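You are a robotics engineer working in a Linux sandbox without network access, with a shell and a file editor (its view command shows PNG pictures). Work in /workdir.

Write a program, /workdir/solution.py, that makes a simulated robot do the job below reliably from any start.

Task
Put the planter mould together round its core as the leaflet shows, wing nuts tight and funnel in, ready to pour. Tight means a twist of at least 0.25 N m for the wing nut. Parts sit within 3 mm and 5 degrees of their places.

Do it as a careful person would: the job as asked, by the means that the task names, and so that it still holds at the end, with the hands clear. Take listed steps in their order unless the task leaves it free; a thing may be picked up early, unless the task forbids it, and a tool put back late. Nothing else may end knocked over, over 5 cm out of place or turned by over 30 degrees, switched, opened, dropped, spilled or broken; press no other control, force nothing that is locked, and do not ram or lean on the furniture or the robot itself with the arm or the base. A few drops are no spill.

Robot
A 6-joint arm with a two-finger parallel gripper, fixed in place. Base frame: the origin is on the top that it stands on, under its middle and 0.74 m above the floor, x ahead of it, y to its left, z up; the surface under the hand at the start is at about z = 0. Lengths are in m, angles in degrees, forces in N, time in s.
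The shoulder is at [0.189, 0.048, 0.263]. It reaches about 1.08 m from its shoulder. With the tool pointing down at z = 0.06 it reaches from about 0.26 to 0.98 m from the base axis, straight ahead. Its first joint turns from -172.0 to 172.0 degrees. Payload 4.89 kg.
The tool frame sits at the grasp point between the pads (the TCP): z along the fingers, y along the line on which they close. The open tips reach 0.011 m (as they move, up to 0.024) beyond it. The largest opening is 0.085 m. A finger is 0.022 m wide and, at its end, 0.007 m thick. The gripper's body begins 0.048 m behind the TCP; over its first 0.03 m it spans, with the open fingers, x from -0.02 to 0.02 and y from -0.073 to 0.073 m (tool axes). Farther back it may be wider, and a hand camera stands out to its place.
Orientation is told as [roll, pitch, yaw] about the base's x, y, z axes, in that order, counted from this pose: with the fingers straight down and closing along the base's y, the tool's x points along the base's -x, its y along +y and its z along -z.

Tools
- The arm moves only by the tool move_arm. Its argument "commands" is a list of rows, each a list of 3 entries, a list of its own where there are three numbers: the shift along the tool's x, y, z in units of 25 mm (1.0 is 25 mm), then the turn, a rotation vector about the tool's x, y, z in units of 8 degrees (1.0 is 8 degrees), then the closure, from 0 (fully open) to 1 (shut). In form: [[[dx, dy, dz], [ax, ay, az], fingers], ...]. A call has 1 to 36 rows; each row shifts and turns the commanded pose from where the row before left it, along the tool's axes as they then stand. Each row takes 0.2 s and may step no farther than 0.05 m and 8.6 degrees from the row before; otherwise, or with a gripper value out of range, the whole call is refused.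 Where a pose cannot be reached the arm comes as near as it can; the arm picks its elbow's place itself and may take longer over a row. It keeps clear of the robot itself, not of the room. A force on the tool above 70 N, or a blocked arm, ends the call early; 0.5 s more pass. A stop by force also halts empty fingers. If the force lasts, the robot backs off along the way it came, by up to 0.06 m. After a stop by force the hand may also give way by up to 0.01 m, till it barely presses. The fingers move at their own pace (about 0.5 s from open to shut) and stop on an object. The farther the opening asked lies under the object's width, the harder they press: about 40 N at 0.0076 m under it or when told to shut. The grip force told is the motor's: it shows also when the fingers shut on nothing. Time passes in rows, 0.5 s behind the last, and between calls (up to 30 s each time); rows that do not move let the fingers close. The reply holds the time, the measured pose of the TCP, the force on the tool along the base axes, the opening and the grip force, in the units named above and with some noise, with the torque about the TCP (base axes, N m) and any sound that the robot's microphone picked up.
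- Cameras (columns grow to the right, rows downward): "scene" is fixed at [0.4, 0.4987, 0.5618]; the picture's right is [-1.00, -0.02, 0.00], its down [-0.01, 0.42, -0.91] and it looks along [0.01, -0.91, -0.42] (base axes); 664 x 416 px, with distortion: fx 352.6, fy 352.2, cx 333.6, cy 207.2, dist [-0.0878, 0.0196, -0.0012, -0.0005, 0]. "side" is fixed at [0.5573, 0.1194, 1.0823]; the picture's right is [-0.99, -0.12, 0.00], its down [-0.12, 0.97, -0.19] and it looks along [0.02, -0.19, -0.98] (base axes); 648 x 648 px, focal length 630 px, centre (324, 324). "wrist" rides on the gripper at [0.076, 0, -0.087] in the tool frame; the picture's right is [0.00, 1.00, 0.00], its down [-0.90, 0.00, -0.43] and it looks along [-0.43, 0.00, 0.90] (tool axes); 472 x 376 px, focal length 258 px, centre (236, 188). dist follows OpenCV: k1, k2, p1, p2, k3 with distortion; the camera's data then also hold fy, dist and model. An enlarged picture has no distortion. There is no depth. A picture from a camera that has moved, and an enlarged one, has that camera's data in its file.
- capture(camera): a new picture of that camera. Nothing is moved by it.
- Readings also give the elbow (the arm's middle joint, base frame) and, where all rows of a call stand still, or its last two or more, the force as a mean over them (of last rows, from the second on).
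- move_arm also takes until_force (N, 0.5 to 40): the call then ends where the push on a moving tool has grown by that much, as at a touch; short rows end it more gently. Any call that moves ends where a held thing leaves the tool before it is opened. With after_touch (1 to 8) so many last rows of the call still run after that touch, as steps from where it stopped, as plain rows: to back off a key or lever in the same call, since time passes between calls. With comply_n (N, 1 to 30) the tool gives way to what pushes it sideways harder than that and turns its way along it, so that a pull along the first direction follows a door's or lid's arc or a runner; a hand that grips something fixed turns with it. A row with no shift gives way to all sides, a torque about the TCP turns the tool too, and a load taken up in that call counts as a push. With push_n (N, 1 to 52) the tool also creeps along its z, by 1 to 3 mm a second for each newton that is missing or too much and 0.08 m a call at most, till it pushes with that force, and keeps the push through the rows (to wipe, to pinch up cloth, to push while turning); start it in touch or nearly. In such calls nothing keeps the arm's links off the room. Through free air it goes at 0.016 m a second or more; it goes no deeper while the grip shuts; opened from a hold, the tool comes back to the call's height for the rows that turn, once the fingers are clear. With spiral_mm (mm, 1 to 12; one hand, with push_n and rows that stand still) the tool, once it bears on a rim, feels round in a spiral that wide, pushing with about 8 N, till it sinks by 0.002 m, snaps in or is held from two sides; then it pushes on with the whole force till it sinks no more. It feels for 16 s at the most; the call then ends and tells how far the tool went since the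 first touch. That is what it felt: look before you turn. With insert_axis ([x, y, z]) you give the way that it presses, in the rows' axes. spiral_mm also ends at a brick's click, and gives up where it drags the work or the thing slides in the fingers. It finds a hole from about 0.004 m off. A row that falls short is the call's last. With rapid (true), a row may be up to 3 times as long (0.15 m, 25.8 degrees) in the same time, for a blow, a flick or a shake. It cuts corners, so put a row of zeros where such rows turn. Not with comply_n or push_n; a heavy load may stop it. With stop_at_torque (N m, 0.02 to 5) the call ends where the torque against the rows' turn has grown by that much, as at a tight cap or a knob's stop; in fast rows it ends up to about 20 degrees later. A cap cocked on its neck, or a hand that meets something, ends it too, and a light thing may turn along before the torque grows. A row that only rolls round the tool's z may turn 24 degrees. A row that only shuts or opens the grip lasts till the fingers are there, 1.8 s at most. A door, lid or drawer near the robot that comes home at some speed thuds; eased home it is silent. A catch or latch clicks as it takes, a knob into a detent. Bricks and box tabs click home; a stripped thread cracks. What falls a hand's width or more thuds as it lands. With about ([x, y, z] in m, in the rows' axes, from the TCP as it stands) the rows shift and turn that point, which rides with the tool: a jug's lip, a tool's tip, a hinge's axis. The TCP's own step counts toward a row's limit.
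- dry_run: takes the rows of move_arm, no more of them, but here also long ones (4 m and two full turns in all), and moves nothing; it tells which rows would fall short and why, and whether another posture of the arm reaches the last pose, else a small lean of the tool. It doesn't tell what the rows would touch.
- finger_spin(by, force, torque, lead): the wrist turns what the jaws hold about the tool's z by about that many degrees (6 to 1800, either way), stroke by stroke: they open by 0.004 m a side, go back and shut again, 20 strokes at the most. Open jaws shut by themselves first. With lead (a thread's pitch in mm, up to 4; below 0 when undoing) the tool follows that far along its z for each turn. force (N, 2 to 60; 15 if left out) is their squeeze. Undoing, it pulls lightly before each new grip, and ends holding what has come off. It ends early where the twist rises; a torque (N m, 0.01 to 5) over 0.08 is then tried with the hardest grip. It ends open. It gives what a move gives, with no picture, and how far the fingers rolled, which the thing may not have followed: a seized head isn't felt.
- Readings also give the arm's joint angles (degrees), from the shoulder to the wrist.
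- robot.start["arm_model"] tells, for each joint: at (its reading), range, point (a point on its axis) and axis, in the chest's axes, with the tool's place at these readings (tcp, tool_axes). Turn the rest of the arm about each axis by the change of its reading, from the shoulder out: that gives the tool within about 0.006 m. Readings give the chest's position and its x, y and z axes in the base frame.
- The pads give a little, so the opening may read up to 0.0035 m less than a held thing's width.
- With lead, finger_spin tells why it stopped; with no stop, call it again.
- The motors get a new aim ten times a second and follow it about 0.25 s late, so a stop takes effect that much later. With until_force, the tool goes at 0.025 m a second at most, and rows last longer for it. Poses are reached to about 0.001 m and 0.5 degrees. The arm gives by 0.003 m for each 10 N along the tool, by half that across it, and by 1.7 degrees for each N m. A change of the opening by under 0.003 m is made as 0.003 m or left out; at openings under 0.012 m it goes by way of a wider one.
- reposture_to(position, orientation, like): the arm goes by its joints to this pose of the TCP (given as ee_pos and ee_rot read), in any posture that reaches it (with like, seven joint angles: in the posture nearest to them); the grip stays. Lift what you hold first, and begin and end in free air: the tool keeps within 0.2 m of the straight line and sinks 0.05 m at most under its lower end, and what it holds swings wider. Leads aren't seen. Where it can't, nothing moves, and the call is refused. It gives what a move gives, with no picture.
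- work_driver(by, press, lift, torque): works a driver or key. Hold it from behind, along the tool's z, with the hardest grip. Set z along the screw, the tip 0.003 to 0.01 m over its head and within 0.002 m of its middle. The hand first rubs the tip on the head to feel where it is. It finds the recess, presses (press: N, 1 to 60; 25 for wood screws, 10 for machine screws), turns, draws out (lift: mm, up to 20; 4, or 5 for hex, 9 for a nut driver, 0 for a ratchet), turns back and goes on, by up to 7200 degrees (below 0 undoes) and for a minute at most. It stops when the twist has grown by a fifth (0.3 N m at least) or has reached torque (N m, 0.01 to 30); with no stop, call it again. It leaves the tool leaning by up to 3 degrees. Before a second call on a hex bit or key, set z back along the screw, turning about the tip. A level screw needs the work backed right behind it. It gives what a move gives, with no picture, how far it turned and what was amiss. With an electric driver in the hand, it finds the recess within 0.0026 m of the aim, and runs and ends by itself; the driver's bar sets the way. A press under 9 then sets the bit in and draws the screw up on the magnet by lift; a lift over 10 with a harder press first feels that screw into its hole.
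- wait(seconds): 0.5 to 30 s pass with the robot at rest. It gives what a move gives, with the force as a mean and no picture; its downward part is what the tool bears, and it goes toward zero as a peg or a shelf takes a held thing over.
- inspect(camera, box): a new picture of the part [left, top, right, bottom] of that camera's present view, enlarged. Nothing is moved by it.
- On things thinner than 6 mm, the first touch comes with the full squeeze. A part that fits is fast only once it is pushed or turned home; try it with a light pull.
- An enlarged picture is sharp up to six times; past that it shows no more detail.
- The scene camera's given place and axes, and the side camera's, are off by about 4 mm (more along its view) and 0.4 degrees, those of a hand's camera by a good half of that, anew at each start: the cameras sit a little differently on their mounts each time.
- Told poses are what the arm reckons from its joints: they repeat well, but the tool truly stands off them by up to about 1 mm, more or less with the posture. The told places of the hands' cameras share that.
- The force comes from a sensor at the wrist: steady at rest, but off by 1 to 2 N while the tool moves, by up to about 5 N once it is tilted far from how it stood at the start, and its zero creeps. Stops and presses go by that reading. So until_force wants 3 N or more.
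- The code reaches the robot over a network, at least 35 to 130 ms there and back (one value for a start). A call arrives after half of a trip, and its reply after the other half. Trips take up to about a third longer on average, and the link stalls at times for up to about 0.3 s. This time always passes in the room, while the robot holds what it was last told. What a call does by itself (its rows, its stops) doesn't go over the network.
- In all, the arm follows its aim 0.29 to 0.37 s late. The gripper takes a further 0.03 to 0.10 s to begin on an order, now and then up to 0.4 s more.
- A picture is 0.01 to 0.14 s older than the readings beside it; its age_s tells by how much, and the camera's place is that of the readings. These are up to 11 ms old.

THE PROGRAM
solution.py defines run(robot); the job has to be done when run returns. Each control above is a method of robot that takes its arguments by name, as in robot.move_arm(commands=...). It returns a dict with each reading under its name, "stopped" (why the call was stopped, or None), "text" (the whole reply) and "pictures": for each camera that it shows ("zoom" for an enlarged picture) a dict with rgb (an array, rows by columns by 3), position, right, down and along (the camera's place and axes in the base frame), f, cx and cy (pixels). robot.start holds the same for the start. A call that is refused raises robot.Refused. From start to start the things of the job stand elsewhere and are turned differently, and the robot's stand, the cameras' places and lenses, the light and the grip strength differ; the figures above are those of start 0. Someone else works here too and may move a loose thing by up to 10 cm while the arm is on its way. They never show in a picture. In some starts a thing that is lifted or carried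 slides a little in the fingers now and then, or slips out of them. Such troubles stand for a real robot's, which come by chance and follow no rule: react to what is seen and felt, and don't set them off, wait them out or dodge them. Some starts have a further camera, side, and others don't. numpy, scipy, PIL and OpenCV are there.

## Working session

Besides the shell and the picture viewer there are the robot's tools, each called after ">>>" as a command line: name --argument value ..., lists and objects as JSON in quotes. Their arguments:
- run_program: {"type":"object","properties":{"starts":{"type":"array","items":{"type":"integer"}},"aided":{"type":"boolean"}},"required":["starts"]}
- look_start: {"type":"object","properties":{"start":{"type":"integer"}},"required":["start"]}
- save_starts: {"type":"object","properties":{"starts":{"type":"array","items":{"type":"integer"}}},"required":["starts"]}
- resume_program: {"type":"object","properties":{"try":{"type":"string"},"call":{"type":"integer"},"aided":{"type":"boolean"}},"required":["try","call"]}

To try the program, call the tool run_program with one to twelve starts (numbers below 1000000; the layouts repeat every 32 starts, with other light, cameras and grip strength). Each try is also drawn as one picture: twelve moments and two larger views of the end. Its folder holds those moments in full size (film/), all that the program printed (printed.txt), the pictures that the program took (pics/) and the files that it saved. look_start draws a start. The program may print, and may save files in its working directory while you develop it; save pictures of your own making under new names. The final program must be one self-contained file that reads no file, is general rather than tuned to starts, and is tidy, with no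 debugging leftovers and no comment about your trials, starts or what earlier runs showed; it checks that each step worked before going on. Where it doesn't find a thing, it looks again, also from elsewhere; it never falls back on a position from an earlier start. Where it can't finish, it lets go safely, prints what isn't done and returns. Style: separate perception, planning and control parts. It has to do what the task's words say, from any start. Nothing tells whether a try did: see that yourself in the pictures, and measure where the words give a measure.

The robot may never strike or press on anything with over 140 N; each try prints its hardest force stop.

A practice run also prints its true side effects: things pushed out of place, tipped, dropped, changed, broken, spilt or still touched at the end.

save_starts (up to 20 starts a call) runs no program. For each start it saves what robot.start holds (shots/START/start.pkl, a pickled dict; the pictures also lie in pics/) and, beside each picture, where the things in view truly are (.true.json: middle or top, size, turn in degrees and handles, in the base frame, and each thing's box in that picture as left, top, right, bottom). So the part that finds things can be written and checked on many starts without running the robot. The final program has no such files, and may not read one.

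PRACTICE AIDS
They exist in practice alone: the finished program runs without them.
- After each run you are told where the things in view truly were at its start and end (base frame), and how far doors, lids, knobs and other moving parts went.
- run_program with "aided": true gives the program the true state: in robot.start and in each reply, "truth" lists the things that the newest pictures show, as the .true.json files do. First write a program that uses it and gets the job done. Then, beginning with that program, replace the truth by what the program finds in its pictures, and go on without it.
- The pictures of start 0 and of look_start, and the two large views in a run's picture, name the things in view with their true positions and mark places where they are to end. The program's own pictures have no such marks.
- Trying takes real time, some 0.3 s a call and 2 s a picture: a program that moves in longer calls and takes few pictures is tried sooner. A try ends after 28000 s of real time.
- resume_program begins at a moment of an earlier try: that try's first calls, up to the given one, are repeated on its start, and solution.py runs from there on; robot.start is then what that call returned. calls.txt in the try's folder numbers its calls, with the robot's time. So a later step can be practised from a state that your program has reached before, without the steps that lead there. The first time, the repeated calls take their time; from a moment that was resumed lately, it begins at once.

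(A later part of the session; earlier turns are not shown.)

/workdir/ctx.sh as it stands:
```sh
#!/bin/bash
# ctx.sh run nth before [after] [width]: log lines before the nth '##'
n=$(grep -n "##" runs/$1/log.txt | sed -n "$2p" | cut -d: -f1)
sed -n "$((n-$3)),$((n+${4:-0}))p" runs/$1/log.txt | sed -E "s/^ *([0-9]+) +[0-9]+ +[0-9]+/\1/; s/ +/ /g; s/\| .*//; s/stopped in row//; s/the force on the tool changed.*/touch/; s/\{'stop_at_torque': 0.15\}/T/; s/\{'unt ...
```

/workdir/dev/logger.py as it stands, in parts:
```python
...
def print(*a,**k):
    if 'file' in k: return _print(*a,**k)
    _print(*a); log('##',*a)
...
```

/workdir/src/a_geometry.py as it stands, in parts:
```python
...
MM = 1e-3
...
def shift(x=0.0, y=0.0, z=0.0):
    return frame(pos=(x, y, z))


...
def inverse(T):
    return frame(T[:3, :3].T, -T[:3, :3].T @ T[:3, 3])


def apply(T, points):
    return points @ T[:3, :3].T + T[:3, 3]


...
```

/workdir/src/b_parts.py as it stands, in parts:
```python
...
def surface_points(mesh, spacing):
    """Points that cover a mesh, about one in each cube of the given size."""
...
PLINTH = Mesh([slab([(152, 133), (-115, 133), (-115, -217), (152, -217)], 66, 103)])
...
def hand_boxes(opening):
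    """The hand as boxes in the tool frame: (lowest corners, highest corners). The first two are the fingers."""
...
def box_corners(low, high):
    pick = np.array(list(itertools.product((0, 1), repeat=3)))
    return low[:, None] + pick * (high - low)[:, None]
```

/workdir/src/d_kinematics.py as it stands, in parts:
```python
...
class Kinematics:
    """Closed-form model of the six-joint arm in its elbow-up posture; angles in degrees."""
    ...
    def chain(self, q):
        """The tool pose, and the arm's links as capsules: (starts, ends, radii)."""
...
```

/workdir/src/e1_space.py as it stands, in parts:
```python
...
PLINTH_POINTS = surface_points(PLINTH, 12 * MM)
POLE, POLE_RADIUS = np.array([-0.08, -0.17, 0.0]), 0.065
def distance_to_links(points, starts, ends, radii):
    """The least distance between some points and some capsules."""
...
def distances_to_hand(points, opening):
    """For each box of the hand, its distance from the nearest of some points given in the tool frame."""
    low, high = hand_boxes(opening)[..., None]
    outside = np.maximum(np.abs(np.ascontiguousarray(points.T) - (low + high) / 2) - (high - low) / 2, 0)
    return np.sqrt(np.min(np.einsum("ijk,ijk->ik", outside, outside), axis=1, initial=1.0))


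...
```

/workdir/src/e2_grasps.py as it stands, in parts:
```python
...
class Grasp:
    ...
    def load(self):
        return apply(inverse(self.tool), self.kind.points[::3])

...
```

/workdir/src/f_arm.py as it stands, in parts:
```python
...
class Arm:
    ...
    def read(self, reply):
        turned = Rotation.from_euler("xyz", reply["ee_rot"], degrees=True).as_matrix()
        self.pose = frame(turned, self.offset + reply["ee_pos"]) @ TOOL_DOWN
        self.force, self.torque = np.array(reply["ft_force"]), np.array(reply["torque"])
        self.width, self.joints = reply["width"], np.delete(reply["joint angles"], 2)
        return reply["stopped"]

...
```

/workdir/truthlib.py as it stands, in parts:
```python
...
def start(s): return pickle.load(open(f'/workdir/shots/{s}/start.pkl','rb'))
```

View /workdir/v.png

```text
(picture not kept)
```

```bash
cd /workdir; cat src/c1_pictures.py src/c2_recognition.py
```

```text
class Part:
    """A part and where it is believed to be."""

    def __init__(self, kind, pose):
        self.kind, self.pose = kind, pose

    @property
    def centre(self):
        return apply(self.pose, self.kind.centre)

    @property
    def points(self):
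        return apply(self.pose, self.kind.points)


# ======================================================================================
# Perception: pictures
# ======================================================================================

EDGE_BINS = 12
TABLE_HUE = (0.38, 0.12)
COLOURS = {"grey": (-0.55, -0.1, -0.2, 0.12), "teal": (-9, -0.45, -0.2, 0.2), "blue": (-9, -0.2, -9, -0.18),
           "orange": (0, 9, 0.08, 9), "wood": (-0.45, 0.03, 0.05, 0.45), "brass": (-0.4, 0.12, 0.15, 9),
           "yellow": (-0.35, 0.05, 0.45, 9)}


def widened(mask, pixels):
    return cv2.distanceTransform((~mask).astype(np.uint8), cv2.DIST_L2, 3) <= pixels


class Picture:
    """A picture and its camera. The lens holds that camera's corrections: shift, turn and focal length."""

    def __init__(self, data, lens, mount, opening):
        self.rgb, self.f, self.lens, self.opening = data["rgb"], data["f"], lens, opening
        self.size = np.array(self.rgb.shape[1::-1])
        self.centre = np.array([data["cx"], data["cy"]]) - 0.5
        u, _, vt = np.linalg.svd(np.stack([data["right"], data["down"], data["along"]], axis=1))
        self.told = frame(u @ vt, data["position"])
        self.tool, self.covers = self.told @ inverse(mount), {}

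    @property
    def eye(self):
        return apply(self.told, self.lens[:3])

    def pixels(self, points, change=0.0):
        lens = self.lens + change
        p = apply(inverse(self.told @ twist(lens)), points)
        return self.centre + self.f * (1 + lens[6]) * p[..., :2] / np.maximum(p[..., 2:], MM)

    def contains(self, pixels, border=0):
        return np.all((pixels >= border) & (pixels <= self.size - 1 - border), axis=-1)

    def ground(self, pixel, height):
        """Where a pixel's ray meets a level plane; None if it does not."""
        ray = (self.told @ twist(self.lens))[:3, :3] @ np.r_[(pixel - self.centre) / (self.f * (1 + self.lens[6])), 1]
        return self.eye + ray * (height - self.eye[2]) / ray[2] if ray[2] < -0.1 else None

    def behind_hand(self, points):
        low, high = hand_boxes(self.opening)[:, :-2]
        eye, points = apply(inverse(self.tool), self.eye), apply(inverse(self.tool), points)
        rays = (points - eye)[:, None] + 1e-12
        a, b = (low - eye) / rays, (high - eye) / rays
        near, far = np.minimum(a, b).max(axis=2), np.maximum(a, b).min(axis=2)
        return np.any((near < far) & (near < 1) & (far > 0), axis=1)

    def mask_of(self, polygons, scale=1.0):
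        """The pixels that convex bodies cover, each given by its corners."""
        mask = np.zeros(np.rint(self.size[::-1] * scale).astype(int), np.uint8)
        corners = np.clip((self.pixels(polygons) + 0.5) * scale - 0.5, -3e4, 3e4)
        for outline in np.rint(corners * 4).astype(np.int32):
            cv2.fillConvexPoly(mask, cv2.convexHull(outline) if len(outline) > 3 else outline, 1, shift=2)
        return mask > 0

    @cached_property
    def hand_mask(self):
        low, high = hand_boxes(self.opening)[:, :-4]
        return self.mask_of(apply(self.tool, box_corners(low - MM, high + MM)))

    def silhouette(self, part, scale=1.0):
        mesh = part.kind.rough
        return self.mask_of(apply(part.pose, mesh.triangles[mesh.facing(apply(inverse(part.pose), self.eye))]), scale)

    def cover(self, part):
        """The pixels that a part takes up, with a seam round them."""
        key = part.pose.tobytes()
        if key not in self.covers:
            shows = self.contains(self.pixels(part.points[::20])).any()
            self.covers[key] = shows and widened(self.silhouette(part), 1 + 3 * MM * self.pixels_per_metre(part.centre))
        return self.covers[key]

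    def pixels_per_metre(self, point):
        return self.f / np.linalg.norm(point - self.eye)

    @cached_property
    def hues(self):
        """log(red / green) and log(green / blue), counted from the table top's, and where that top shows."""
        light = np.log(cv2.GaussianBlur(self.rgb.astype(np.float32), (0, 0), 0.8) + 8)
        u, v = light[..., 0] - light[..., 1], light[..., 1] - light[..., 2]
        reddish = (u > 0.2) & (u - v > 0.1) & (v < 0.5 * u + 0.03) & (v > -0.1)
        table = (np.median(u[reddish]), np.median(v[reddish])) if reddish.mean() > 0.03 else TABLE_HUE
        u, v = u - table[0], v - table[1]
        bare = (np.hypot(u / 0.14, (v - 0.25 * u) / 0.07) < 1).astype(np.float32)
        usual = cv2.blur(bare * light[..., 1], (121, 121)) / (cv2.blur(bare, (121, 121)) + 1e-6)
        return u, v, cv2.medianBlur((bare * (light[..., 1] < usual + 0.3)).astype(np.uint8), 3) > 0

    @property
    def bare(self):
        return self.hues[2]

    def coloured(self, colour):
        (u, v, bare), (u0, u1, v0, v1) = self.hues, COLOURS[colour]
        return ~bare & (u0 < u) & (u < u1) & (v0 < v) & (v < v1)

    @cached_property
    def tone(self):
        return cv2.GaussianBlur(16 * np.sqrt(self.rgb.astype(np.float32)), (0, 0), 1.0)

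    @cached_property
    def gradient(self):
        """Strength and direction of the colour gradient, and the least strength that stands out from the grain."""
        gx, gy = (cv2.Sobel(self.tone, cv2.CV_32F, *order) / 8 for order in ((1, 0), (0, 1)))
        xx, yy, xy = (gx * gx).sum(axis=2), (gy * gy).sum(axis=2), (gx * gy).sum(axis=2)
        strength = np.sqrt((xx + yy + np.hypot(xx - yy, 2 * xy)) / 2)
        return strength, np.arctan2(2 * xy, xx - yy) / 2, max(1.0, 2.5 * float(np.percentile(strength, 40)))

    @cached_property
    def edge_distance(self):
        """For each direction, the distance from every pixel to the nearest edge that faces that way."""
        strength, angle, floor = self.gradient
        dx, dy = ((100 * strength * along(angle)).astype(np.int16) for along in (np.cos, np.sin))
        edges = cv2.Canny(dx, dy, 100 * floor, 150 * floor, L2gradient=True) > 0
        maps = []
        for k in range(EDGE_BINS):
            alike = edges & (np.abs(wrap(np.degrees(angle) - k * 180 / EDGE_BINS, 180)) < 200 / EDGE_BINS)
            maps.append(cv2.distanceTransform((~alike).astype(np.uint8), cv2.DIST_L2, 3))
        return (4 * np.minimum(np.stack(maps), 63)).astype(np.uint8)

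    def distance_to_edge(self, pixels, normals):
        bins = np.rint(np.arctan2(normals[:, 1], normals[:, 0]) * EDGE_BINS / np.pi).astype(int) % EDGE_BINS
        x, y = (np.clip(pixels[..., k] + 0.5, 0, self.size[k] - 1).astype(np.int32) for k in (0, 1))
        return self.edge_distance[bins, y, x] * np.float32(0.25)

    def edges_across(self, pixels, normals, reach, count=3):
        """Offsets and weights of the strongest edges along each normal, to a fraction of a pixel."""
        steps, colours = np.arange(-reach - 1.5, reach + 1.51, 0.5), 0.0
        for aside in (-2, 0, 2):
            at = (pixels + aside * normals[:, ::-1] * (-1, 1))[:, None] + steps[:, None] * normals[:, None]
            colours = colours + cv2.remap(self.tone, at.astype(np.float32), None, cv2.INTER_CUBIC,
                                          borderMode=cv2.BORDER_REPLICATE) / 3
        strength = np.linalg.norm(colours[:, 2:] - colours[:, :-2], axis=2) / self.gradient[2]
        a, b, c = strength[:, :-2], strength[:, 1:-1], strength[:, 2:]
        offsets = steps[2:-2] + 0.25 * (a - c) / np.minimum(a - 2 * b + c, -1e-6)
        weights = np.where((b > a) & (b >= c) & (b > 0.8), b / (b + 3), 0)
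        best = np.argsort(-weights, axis=1)[:, :count]
        return np.take_along_axis(offsets, best, 1), np.take_along_axis(weights, best, 1)


# ======================================================================================
# Perception: fitting the parts' edges to pictures
# ======================================================================================

def leeway(x, y, z, roll, pitch, yaw):
    """How far a pose may be off, given in mm and degrees."""
    return np.r_[np.array([x, y, z]) * MM, np.radians([roll, pitch, yaw])]


def visible_edges(picture, parts, others, most=500):
    """Points on those edges of the parts that show in the picture, and the edges' normals there."""
    starts, ends = [], []
    for part in parts:
        mesh = part.kind.mesh
        front = mesh.facing(apply(inverse(part.pose), picture.eye))[mesh.sides]
        edges = mesh.edges[(front[:, 0] != front[:, 1]) | (mesh.crease & front.any(axis=1))]
        a, b = (apply(part.pose, mesh.vertices[edges[:, k]]) for k in (0, 1))
        pieces = np.ceil(np.linalg.norm(b - a, axis=1) / (4 * MM)).astype(int)
        which = np.repeat(np.arange(len(a)), pieces)
        step = ((b - a) / np.maximum(pieces, 1)[:, None])[which]
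        starts.append(a[which] + step * (np.arange(len(which)) - (np.cumsum(pieces) - pieces)[which])[:, None])
        ends.append(starts[-1] + step)
    a, b = np.vstack(starts), np.vstack(ends)
    way = picture.pixels(b) - picture.pixels(a)
    length = np.linalg.norm(way, axis=1) * picture.contains(picture.pixels((a + b) / 2), -20)
    run = np.cumsum(length)
    marks = np.arange(1.0, run[-1], max(3.0, run[-1] / (2 * most)))
    which = np.searchsorted(run, marks)
    points = b[which] + (a - b)[which] * ((run[which] - marks) / length[which])[:, None]
    shown = picture.contains(picture.pixels(points), 4) & ~picture.behind_hand(points)
    rays = unit(points - picture.eye)
    for part in [*parts, *others]:
        near = shown & (np.linalg.norm(np.cross(rays, part.centre - picture.eye), axis=1) < part.kind.radius)
        if near.any():
            local = inverse(part.pose)
            shown[near] = ~part.kind.mesh.hides(apply(local, picture.eye), apply(local, points[near]))
    return points[shown], unit(way[which][shown])[:, ::-1] * (-1, 1)


class Fit:
    """The rigid motion that lays some parts' edges best on the pictures' edges.

    spread: the leeway of that motion in the frame `about`; others: parts that may hide these;
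    lens_spread: the leeway of the camera's corrections, where these are to be found too.
    """

    def __init__(self, parts, pictures, spread, others=(), about=None, lens_spread=np.zeros(7)):
        self.parts, self.pictures, self.others = parts, pictures, others
        self.about = shift(*parts[0].centre) if about is None else about
        spread = np.r_[spread, lens_spread]
        self.scale = np.diag(spread)[:, spread > 0]
        self.x = np.zeros(self.scale.shape[1])
        self.score, self.doubt = 0.0, spread[:6]
        for stage, reach in ((self._search, 1.0), (self._search, 0.25), (self._refine, 4.0), (self._refine, 2.5)):
            views = self._views()
            if sum(len(view[1]) for view in views) < 20:
                self.score = 0.0
                break
            stage(views, reach)
        self.motion, self.lens_change = self._motion(self.x), (self.scale @ self.x)[6:]
        self.poses = [self.motion @ part.pose for part in parts]

    def _motion(self, x):
        return self.about @ twist(self.scale @ x) @ inverse(self.about)

    def _views(self):
        """For each picture: the edge points' pixels, their normals, and how the pixels move with the unknowns."""
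        motion, views = self._motion(self.x), []
        parts = [Part(part.kind, motion @ part.pose) for part in self.parts]
        for picture in self.pictures:
            points, normals = visible_edges(picture, parts, self.others)
            if len(points):
                points = apply(inverse(motion), points)
                at = [picture.pixels(apply(self._motion(x), points), (self.scale @ x)[6:])
                      for x in [self.x, *(self.x + 0.01 * np.eye(len(self.x)))]]
                views.append((picture, at[0], normals, 100 * np.stack([u - at[0] for u in at[1:]], axis=2)))
        return views

    def _search(self, views, reach):
        """Random search, ever closer round the best steps so far."""
        thin = 1 + sum(len(view[1]) for view in views) // 250
        views = [(picture, *(a[::thin].astype(np.float32) for a in arrays)) for picture, *arrays in views]
        slopes = np.vstack([np.einsum("ij,ijk->ik", normals, slope) for _, _, normals, slope in views])
        effect, axes = np.linalg.eigh(slopes.T @ slopes / len(slopes))
        effect = np.sqrt(np.maximum(effect, 1e-9))
        random, best = np.random.default_rng(0), np.zeros((1, len(self.x)))
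        for blur in np.geomspace(max(1.5 * reach * effect.max(), 2.0), 0.7, 6):
            noise = random.standard_normal((1200, len(self.x))) * np.minimum(1.2 * reach, blur / effect) @ axes.T
            steps = np.vstack([best, best[np.arange(1200) % len(best)] + noise]).astype(np.float32)
            tolerance, cost = np.float32(1.5 + 0.4 * blur), 0.0
            for picture, pixels, normals, slope in views:
                moved_to = pixels + (steps @ slope.reshape(-1, len(self.x)).T).reshape(len(steps), -1, 2)
                cost = cost + np.minimum(picture.distance_to_edge(moved_to, normals) / tolerance, 1).sum(axis=1)
            cost = cost / len(slopes) + 0.004 * np.sum((self.x + steps) ** 2, axis=1)
            best = steps[np.argsort(cost)[:24]]
        self.x = self.x + best[0]

    def _refine(self, views, reach):
        """Robust least squares on the edges near by."""
        slopes = np.vstack([np.einsum("ij,ijk->ik", normals, slope) for _, _, normals, slope in views])
        found = [picture.edges_across(pixels, normals, reach) for picture, pixels, normals, _ in views]
        offsets, strengths = (np.vstack(column) for column in zip(*found))
        step = np.zeros(len(self.x))
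        for blur in np.geomspace(0.6 * reach, 0.35 * reach, 6):
            weights = strengths * np.exp(-0.5 * ((offsets - (slopes @ step)[:, None]) / blur) ** 2)
            weights *= 0.1 / blur ** 2 / (weights.sum(axis=1, keepdims=True) + 0.1)
            information = slopes.T @ (slopes * weights.sum(axis=1, keepdims=True)) + np.eye(len(step))
            step = np.linalg.solve(information, slopes.T @ (weights * offsets).sum(axis=1) - self.x)
        self.x = self.x + step
        self.doubt = np.sqrt(np.diag(self.scale @ np.linalg.inv(information) @ self.scale.T))[:6]
        self.score = np.mean(np.concatenate([picture.distance_to_edge(pixels + slope @ step, normals) < 1.6
                                             for picture, pixels, normals, slope in views]))


def locate(parts, picture, spread, others, about=None):
    """Moves the parts to where a picture shows them, near their believed places; whether it does show them."""
    fit = Fit(parts, [picture], spread, others, about)
    if fit.score < 0.85:
        wider = Fit(parts, [picture], 4 * spread, others, about)
        fit = wider if wider.score > fit.score + 0.06 else fit
    if fit.score < (0.35 if parts[0].kind is NUT else 0.55):
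        return False
    for part, pose in zip(parts, fit.poses):
        part.pose = pose
    return True


# ======================================================================================
# Perception: telling parts by their colour and outline
# ======================================================================================

def hidden_by(picture, parts):
    """The pixels that the hand, the robot's plinth or some parts take up."""
    mask = picture.hand_mask | widened(picture.mask_of(PLINTH.vertices[None]), 4)
    for part in parts:
        mask |= picture.cover(part)
    return mask


def blobs_of(picture, region):
    """The patches in a region that are not bare table and are large enough to be a part, largest first."""
    mask = cv2.morphologyEx((region & ~picture.bare).astype(np.uint8), cv2.MORPH_OPEN, np.ones((2, 2)))
    count, labels, stats, centres = cv2.connectedComponentsWithStats(mask)
    blobs = []
    for label in sorted(range(1, count), key=lambda label: -stats[label, cv2.CC_STAT_AREA]):
        place = picture.ground(centres[label], 0.0)
        if place is not None and stats[label, cv2.CC_STAT_AREA] > (14 * MM * picture.pixels_per_metre(place)) ** 2:
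            blobs.append(labels == label)
    return blobs


def evidence(picture, kind, hidden):
    """For each pixel: how much it speaks for a part of this kind, whether it shows, whether it has the kind's colour."""
    own = picture.coloured(kind.colour) & ~hidden
    return np.dstack([0.5 * own + 0.5 * (~picture.bare & ~hidden), ~hidden, own]).astype(np.float32)


def likeness(picture, part, hidden):
    """How well a part's silhouette matches the colours (0 to 1); None if too little of the part shows."""
    inside = picture.silhouette(part)
    around = widened(inside, 8 * MM * picture.pixels_per_metre(part.centre)) & ~inside
    maps = evidence(picture, part.kind, hidden)
    credit, shown, _ = maps[inside].sum(axis=0)
    if shown * picture.contains(picture.pixels(part.points[::5])).mean() <= 0.55 * inside.sum():
        return None
    return credit / (shown + maps[around, 2].sum())


def guesses(picture, kind, blob, hidden):
    """Slides the kind's silhouettes over a blob: (match, part) for each way that it may lie on the table."""
    pixel = np.argwhere(blob).mean(axis=0)[::-1]
    place = picture.ground(pixel, kind.centre[2])
    if place is None:
        return []
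    scale = min(1.0, 28 / (kind.radius * picture.pixels_per_metre(place)))
    size = np.rint(picture.size * scale).astype(int)
    maps = cv2.resize(evidence(picture, kind, hidden | ~widened(blob, 4)), size, interpolation=cv2.INTER_AREA)
    maps[..., 1] = cv2.resize((~hidden).astype(np.float32), size, interpolation=cv2.INTER_AREA)
    seam, found = int(8 * MM * picture.pixels_per_metre(place) * scale) + 1, []
    for rest in range(len(kind.rests)):
        height = apply(kind.rests[rest], kind.centre)[2]
        place = picture.ground(pixel, height)
        for yaw in range(0, kind.span(rest) or 1, 5 if kind.radius > 0.09 else 15):
            inside = picture.silhouette(Part(kind, kind.lying(rest, *place[:2], yaw)), scale)
            if not inside.any() or maps[..., 2].sum() < 0.12 * inside.sum():
                break
            around = widened(inside, seam) & ~inside
            x, y, w, h = cv2.boundingRect((inside | around).astype(np.uint8))
            kernels = [mask[y:y + h, x:x + w].astype(np.float32) for mask in (inside, inside, around)]
            credit, shown, spill = (cv2.filter2D(maps[..., k], -1, kernels[k], borderType=cv2.BORDER_CONSTANT)
                                    for k in range(3))
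            match = credit / (np.maximum(shown, 0.8 * inside.sum()) + spill)
            _, best, _, at = cv2.minMaxLoc(match)
            moved_to = picture.ground(pixel + (np.array(at) - (x + w // 2, y + h // 2)) / scale, height)
            if moved_to is not None:
                found.append((best, Part(kind, kind.lying(rest, *moved_to[:2], yaw))))
    return found


def on_table(distance, degrees, part):
    """The leeway of a part that lies on the table."""
    if abs(part.pose[2, 2]) > 0.999:
        return leeway(distance, distance, 0.7, 0, 0, degrees if part.kind.period else 0)
    return leeway(distance, distance, 0.7, 1.5, 1.5, degrees)


def recognise(picture, blob, hidden, others, kinds):
    """The part that explains a blob best, with the grade of that explanation; (0, None) if none does."""
    found = sorted((guess for kind in kinds for guess in guesses(picture, kind, blob, hidden)), key=lambda g: -g[0])
    tried, best = [], (0.0, None)
    for match, part in found:
        if match < max(0.45, found[0][0] - 0.15) or len(tried) == 8:
            break
        if all(other.kind is not part.kind or gap(other.pose, part.pose)[1] > 20
               or angle_between(other.pose[2, :3], part.pose[2, :3]) > 10 for other in tried):
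            tried.append(part)
            fit = Fit([part], [picture], on_table(3, 6, part), others)
            part = Part(part.kind, fit.poses[0])
            grade = fit.score * (likeness(picture, part, hidden) or 0)
            best = max(best, (grade, part), key=lambda entry: entry[0])
    return best
```

```bash
cd /workdir; cat > t2.py <<'E'
exec(open('dev/load.py').read())
K=Kinematics(start(4))
d=pickle.load(open('runs/020_start4/stop086.pkl','rb')); q=d['joints']; tool,links=K.chain(q)
print(q,tool.round(3)); print(np.c_[links[0],links[1],links[2]].round(3))
c=apply(tool,box_corners(*hand_boxes(0.012)))
print('self1',distance_to_links(c.reshape(-1,3),*(col[:5] for col in links)))
for k in range(8): print(k,'plinth %.3f'%distance_to_links(PLINTH_POINTS,*(col[k:k+1] for col in links)),'pole %.3f'%distance_to_links(POLE[None],links[0][k:k+1]*(1,1,0),links[1][k:k+1]*(1,1,0),links[2][k:k+1]))
print(distances_to_hand(apply(inverse(tool),PLINTH_POINTS),0.012).round(3))
print(c.reshape(-1,8,3)[-5:].mean(1).round(3))
E
python3 t2.py; grep -h "TEXT out of" runs/019*/log.txt runs/020*/log.txt | sed -E 's/.*\(row/(row/' | cut -c1-200; grep -h "##" runs/020_start{3,6,10}/log.txt | cut -c1-150; bash ctx.sh 020_start3 1 8 22 140| grep -v "observed\|ADVANCE"
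```

```text
[-82.8  -1.8 155.  144.  101.8 -51.7] [[-0.84  0.5  -0.22  0.17]
 [ 0.48  0.86  0.13 -0.21]
 [ 0.26  0.   -0.97  0.09]
 [ 0.    0.    0.    1.  ]]
[[ 0.06  0.    0.11  0.06  0.    0.26  0.07]
 [ 0.06  0.    0.26  0.21  0.02  0.26  0.07]
 [ 0.2   0.02  0.26  0.2   0.03  0.69  0.06]
 [ 0.21  0.03  0.69  0.06  0.01  0.69  0.07]
 [ 0.06  0.01  0.69  0.08 -0.16  0.34  0.05]
 [ 0.06 -0.16  0.34  0.21 -0.14  0.34  0.05]
 [ 0.21 -0.12  0.34  0.23 -0.24  0.32  0.05]
 [ 0.23 -0.25  0.35  0.2  -0.23  0.2   0.04]]
self1 0.07208689290314484
0 plinth -0.058 pole nan
1 plinth 0.090 pole 0.150
2 plinth 0.111 pole 0.274
3 plinth 0.520 pole 0.165
4 plinth 0.185 pole 0.110
5 plinth 0.189 pole 0.095
6 plinth 0.186 pole 0.248
7 plinth 0.060 pole 0.239
[0.01 0.   0.02 0.   0.01 0.   0.03 0.02 0.04 0.07 0.08 0.09 0.07]
[[ 0.19 -0.22  0.15]
 [ 0.2  -0.23  0.19]
 [ 0.23 -0.25  0.17]
 [ 0.15 -0.2   0.21]
 [ 0.13 -0.18  0.2 ]]
(row 4: the arm would meet the robot's body; short by 0.005 m and 0.0 degrees) q [-83.  -2. 155. 144. 102. -52.] want [ 172. -213.   92.]
(row 1: the arm would meet the robot's body; short by 0.018 m and 0.0 degrees) q [-83.  -2. 155. 144. 102. -52.] want [ 172. -213.  217.]
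(row 3: the arm would meet the robot's body; short by 0.006 m and 0.0 degrees) q [-132.   48.  121.  196.   35.  122.] want [ -72. -608.  100.]
(row 1: the arm would meet the robot's body; short by 0.011 m and 0.0 degrees) q [-132.   48.  121.  196.   35.  122.] want [ -84. -587.  114.]
(row 1: the arm would meet the robot's body; short by 0.011 m and 0.0 degrees) q [-132.   48.  121.  196.   35.  122.] want [ -84. -587.  115.]
(row 1: the arm would meet the robot's body; short by 0.011 m and 0.0 degrees) q [-132.   48.  121.  196.   35.  122.] want [ -85. -587.  115.]
(row 1: the arm would meet the robot's body; short by 0.011 m and 0.0 degrees) q [-132.   48.  121.  196.   35.  122.] want [ -85. -586.  115.]
(row 1: the arm would meet the robot's body; short by 0.011 m and 0.0 degrees) q [-132.   48.  121.  196.   35.  122.] want [ -85. -586.  115.]
(row 1: the arm would meet the robot's body; short by 0.011 m and 0.0 degrees) q [-132.   48.  121.  196.   35.  122.] want [ -84. -587.  114.]
(row 1: the arm would meet the robot's body; short by 0.011 m and 0.0 degrees) q [-132.   48.  121.  196.   35.  122.] want [ -84. -587.  114.]
(row 1: the arm would meet the robot's body; short by 0.011 m and 0.0 degrees) q [-132.   48.  121.  196.   35.  122.] want [ -84. -587.  115.]
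(row 1: the arm would meet the robot's body; short by 0.011 m and 0.0 degrees) q [-132.   48.  121.  196.   35.  122.] want [ -85. -586.  115.]
(row 1: the arm would meet the robot's body; short by 0.011 m and 0.0 degrees) q [-132.   48.  121.  196.   35.  122.] want [ -85. -586.  115.]
(row 1: the arm would meet the robot's body; short by 0.011 m and 0.0 degrees) q [-132.   48.  121.  196.   35.  122.] want [ -85. -586.  115.]
(row 2: the arm would meet the robot's body; short by 0.007 m and 0.0 degrees) q [-125.   46.  112.   54.   35.  -14.] want [ 129. -426.  125.]
(row 1: the arm would meet the robot's body; short by 0.011 m and 0.0 degrees) q [-125.   46.  112.   54.   35.  -14.] want [ 114. -426.  123.]
(row 1: the arm would meet the robot's body; short by 0.011 m and 0.0 degrees) q [-125.   46.  112.   54.   35.  -14.] want [ 113. -426.  123.]
(row 1: the arm would meet the robot's body; short by 0.011 m and 0.0 degrees) q [-125.   46.  112.   54.   35.  -14.] want [ 113. -426.  123.]
(row 1: the arm would meet the robot's body; short by 0.011 m and 0.0 degrees) q [-125.   46.  112.   54.   35.  -14.] want [ 112. -426.  123.]
(row 1: the arm would meet the robot's body; short by 0.011 m and 0.0 degrees) q [-125.   46.  112.   54.   35.  -14.] want [ 112. -426.  123.]
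(row 1: the arm would meet the robot's body; short by 0.011 m and 0.0 degrees) q [-125.   46.  112.   54.   35.  -14.] want [ 114. -425.  123.]
(row 1: the arm would meet the robot's body; short by 0.011 m and 0.0 degrees) q [-125.   46.  112.   54.   35.  -14.] want [ 114. -425.  123.]
(row 1: the arm would meet the robot's body; short by 0.011 m and 0.0 degrees) q [-125.   46.  112.   54.   35.  -14.] want [ 113. -425.  123.]
(row 1: the arm would meet the robot's body; short by 0.011 m and 0.0 degrees) q [-125.   46.  112.   54.   35.  -14.] want [ 113. -425.  123.]
(row 1: the arm would meet the robot's body; short by 0.011 m and 0.0 degrees) q [-125.   46.  112.   54.   35.  -14.] want [ 112. -425.  123.]
 207   295   40 ## Trying again: stopped on the way: stopped in row 4: the held thing left the tool; the commanded pose is now the measured one.
 550   848   68 ## The mould is assembled, the wing nuts are tight and the funnel is in.
 216   337   51 ## Trying again: stopped on the way: stopped in row 2: the held thing left the tool; the commanded pose is now the measured one.
 269   423   61 ## Trying again: the fingers did not close on the wing nut as planned.
 402   653   71 ## Trying again: no free way.
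 403   656   71 ## Trying again: no free way.
 404   658   72 ## Trying again: no free way.
 405   661   73 ## Trying again: no free way.
 406   663   74 ## Trying again: no free way.
 407   666   75 ## Trying again: no free way.
 543   902   86 ## The mould is assembled, the wing nuts are tight and the funnel is in.
  84   118   25 ## Trying again: the core is not where it was seen.
 509   809   64 ## The mould is assembled, the wing nuts are tight and the funnel is in.
200 rec o096 0.00 none at [1187. -362.] 
200 plan width 17 slant 5 tilt 5>5 stage side@660,-380,33 y150 r0 effort 136
202 fit o098 pick side 0.96 [-0.2 0.1 -0.5 0. 0. 0. ]
203 mv 8 U8 z92.4 [ 0.2 0.2 -0.1 0.1 -0.1 -0.1] F [-0.3 0.1 0. ] Tz 0.03 w37.8 q6 -123 
204 mv 5 U8 z72.6 [ 0.4 0.7 -0.2 0.2 -0.2 -0.2] F [ 0. -0.3 0.5] Tz 0.03 w37.8 q6 -123 
205 mv 1 z73.1 [ 0.6 0.7 0.3 -0.2 0.1 -0.3] F [ 0. -0.2 1.3] Tz 0.01 w16.4 q6 -123 
207 mv 6 z218.8 [-0.3 0.8 0. -0.2 0.1 -0.2] F [-0.4 -0.1 -0.2] Tz 0.00 w0.0 q6 -123 STOP  4: the held thing left the tool; the commande
207 ## stopped on the way:  4: the held thing left the tool; the commanded pose is now the measured one.
208 see [ 888. -330. 33.] 0.28 True tilt 20
209 fit o099 observe wing 0.82/0.84 [-0.2 0.1 0. -0.5 0.2 -0.1]
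210 rec o100 0.93 side@803,-311,13 y-167 r3 like 1.00
211 rec o101 0.19 core@1078,-290,17 y131 r1 like 0.74
212 rec o102 0.00 none at [1144. -369.] 
214 see [ 803. -311. 13.] 0.28 True tilt 0
215 fit o104 observe wing 0.85 [ 0.1 0. 0. -0.5 -0.2 0.7]
216 rec o105 0.92 side@803,-311,13 y-171 r3 like 0.99
217 rec o106 0.27 core@1061,-289,17 y-173 r1 like 0.77
218 rec o107 0.00 none at [1186. -360.] 
218 plan width 65 slant 54 tilt 35>54 stage side@660,-380,33 y60 r0 effort 39
220 fit o109 pick side 0.89 [ 0.2 0.9 -1. -0.4 -0.4 -0.1]
221 mv 9 U8 z37.4 [ 0.1 0.6 -0.3 -0.2 -0. -0.3] F [0.1 0.8 0. ] Tz 0.02 w82.7 q6 48 
222 mv 6 U8 z22.1 [-0.4 0.7 0.3 -0.2 0.1 -0.2] F [0. 0.9 0.4] Tz 0.02 w82.7 q6 46 
223 mv 1 z22.5 [-0.3 0.9 0.7 -0.2 -0.1 -0.2] F [-0.7 0.8 2.6] Tz 0.04 w63.2 q6 46 
227 fit o110 held side 0.96 [-0.7 0.3 -1.7 -0.2 0.2 0.2]
229 mv 1 z54.3 [-0.8 1.2 -0.4 -0.2 0. -0.2] F [1.3 0.7 1.5] Tz 0.07 w63.2 q6 60 
230 mv 1 z55.2 [-0.7 1.7 -0.2 -0.5 0.2 -0.1] F [1.1 0.7 1.3] Tz 0.05 w63.2 q6 61 
231 mv 7 U5 z43.9 [-1. 1.1 1.7 -0.2 0.1 -0.1] F [0.7 1.1 5.8] Tz 0.12 w63.2 q6 60 /workdir/src/e1_space.py:16: RuntimeWarning: invalid value encountered in divide
  share = np.clip(ahead / lengths, 0, 1)
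```

```bash
cd /workdir; cat ed.py; cat src/a_geometry.py | sed -n 1,100p; cat > t2.py <<'E'
exec(open('dev/load.py').read())
K=Kinematics(start(4))
d=pickle.load(open('runs/020_start4/stop086.pkl','rb')); q=d['joints']; tool=d['pose']
P=surface_points(PLINTH,2*MM)
for dz in (0,-.005,-.01,-.02):
  for w in (.012,.032): print(dz,w,(distances_to_hand(apply(inverse(shift(z=dz)@tool),P),w)*1e3).round(1)[:8],(distances_to_hand(apply(inverse(shift(z=dz)@tool),PLINTH_POINTS),w)*1e3).round(1)[:8])
E
python3 t2.py
```

```text
def sub(f,a,b):
    f=f if '/' in f else __import__('glob').glob(f'/workdir/src/{f}*.py')[0]
    s=open(f).read(); assert s.count(a)==1,(f,s.count(a),a); open(f,'w').write(s.replace(a,b))
def between(f,a,b,new):
    f=f if '/' in f else __import__('glob').glob(f'/workdir/src/{f}*.py')[0]
    s=open(f).read(); i=s.index(a); j=s.index(b,i) if b else len(s); open(f,'w').write(s[:i]+new+s[j:])
import itertools
from functools import cached_property, lru_cache

import cv2
import numpy as np
from scipy.sparse.csgraph import dijkstra
from scipy.spatial import cKDTree
from scipy.spatial.transform import Rotation

MM = 1e-3
UP = np.array([0.0, 0.0, 1.0])


# ======================================================================================
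# Geometry: rigid transforms and triangle meshes
# ======================================================================================

def unit(v):
    return v / np.maximum(np.linalg.norm(v, axis=-1, keepdims=True), 1e-12)


def cross(a, b):
    return np.array([a[1] * b[2] - a[2] * b[1], a[2] * b[0] - a[0] * b[2], a[0] * b[1] - a[1] * b[0]])


def frame(rot=None, pos=(0.0, 0.0, 0.0)):
    T = np.eye(4)
    if rot is not None:
        T[:3, :3] = rot
    T[:3, 3] = pos
    return T


def shift(x=0.0, y=0.0, z=0.0):
    return frame(pos=(x, y, z))


def turn(axis, degrees):
    c, s = np.cos(np.radians(degrees)), np.sin(np.radians(degrees))
    i, j = {"x": (1, 2), "y": (2, 0), "z": (0, 1)}[axis]
    T = np.eye(4)
    T[i, i], T[i, j], T[j, i], T[j, j] = c, -s, s, c
    return T


def twist(x):
    """The transform with shift x[:3] and rotation vector x[3:6]."""
    return frame(cv2.Rodrigues(np.asarray(x[3:6], float))[0], x[:3])


def inverse(T):
    return frame(T[:3, :3].T, -T[:3, :3].T @ T[:3, 3])


def apply(T, points):
    return points @ T[:3, :3].T + T[:3, 3]


def nudged(T, x):
    """T shifted by x[:3] and turned by x[3:6] about its own origin, in the outer axes."""
    return frame(twist(x)[:3, :3] @ T[:3, :3], T[:3, 3] + x[:3])


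def rotation_vector(rot):
    return Rotation.from_matrix(rot[:3, :3]).as_rotvec()


def gap(A, B):
    """Distance (m) and angle (degrees) between two poses."""
    cosine = (np.trace(A[:3, :3].T @ B[:3, :3]) - 1) / 2
    return np.linalg.norm(A[:3, 3] - B[:3, 3]), np.degrees(np.arccos(np.clip(cosine, -1, 1)))


def angle_between(a, b):
    return np.degrees(np.arccos(np.clip(unit(a) @ unit(b), -1, 1)))


def swung(T, a, b):
    """T turned about its own origin by the least turn that takes direction a to direction b."""
    return nudged(T, np.r_[0, 0, 0, unit(cross(a, b)) * np.radians(angle_between(a, b))])


def heading(v):
    return np.degrees(np.arctan2(v[1], v[0]))


def wrap(degrees, period=360.0):
    return (degrees + period / 2) % period - period / 2


def straight(start, end, step=0.03, degrees=7.0):
    """Evenly spaced poses along the straight way from start (left out) to end."""
    distance, angle = gap(start, end)
    count = max(1, int(np.ceil(max(distance / step, angle / degrees))))
    x = np.r_[end[:3, 3] - start[:3, 3], rotation_vector(end @ inverse(start))]
    return [nudged(start, x * k / count) for k in range(1, count + 1)]


class Mesh:
    """Closed triangle surfaces, with the edges that can show in a picture."""
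0 0.012 [ 8.4  0.  15.4  2.8 10.5  2.6 23.4 20.6] [ 8.7  0.8 15.5  4.3 13.8  2.6 24.9 20.6]
0 0.032 [13.6  1.4 20.7  8.6 15.8  4.8 24.4 21.6] [14.4  2.5 20.9  9.2 19.2  4.8 25.7 21.6]
-0.005 0.012 [ 9.   0.  15.4  2.8  9.7  0.  19.2 15.8] [ 9.2  0.8 16.1  6.  10.8  0.  21.  15.8]
-0.005 0.032 [13.9  1.4 20.7  8.5 15.   2.5 20.1 16.8] [14.7  2.  21.2  9.9 16.9  3.1 21.8 16.8]
-0.01 0.012 [10.1  0.8 15.4  2.8  9.7  0.  15.2 11. ] [10.2  0.8 15.8  9.1  9.7  0.8 17.7 11. ]
-0.01 0.032 [15.   2.  20.7  8.5 15.   2.6 16.1 12. ] [16.   2.1 21.7 10.6 15.9  3.2 18.3 12. ]
-0.02 0.012 [12.3  3.  15.4  2.8  9.7  0.  10.2  3.7] [12.3  3.  16.3 10.2 11.1  3.4 12.9  3.7]
-0.02 0.032 [17.2  3.6 20.7  8.6 15.   2.5 10.6  4.1] [18.5  3.6 21.8 11.5 15.5  4.6 13.6  4.1]
```

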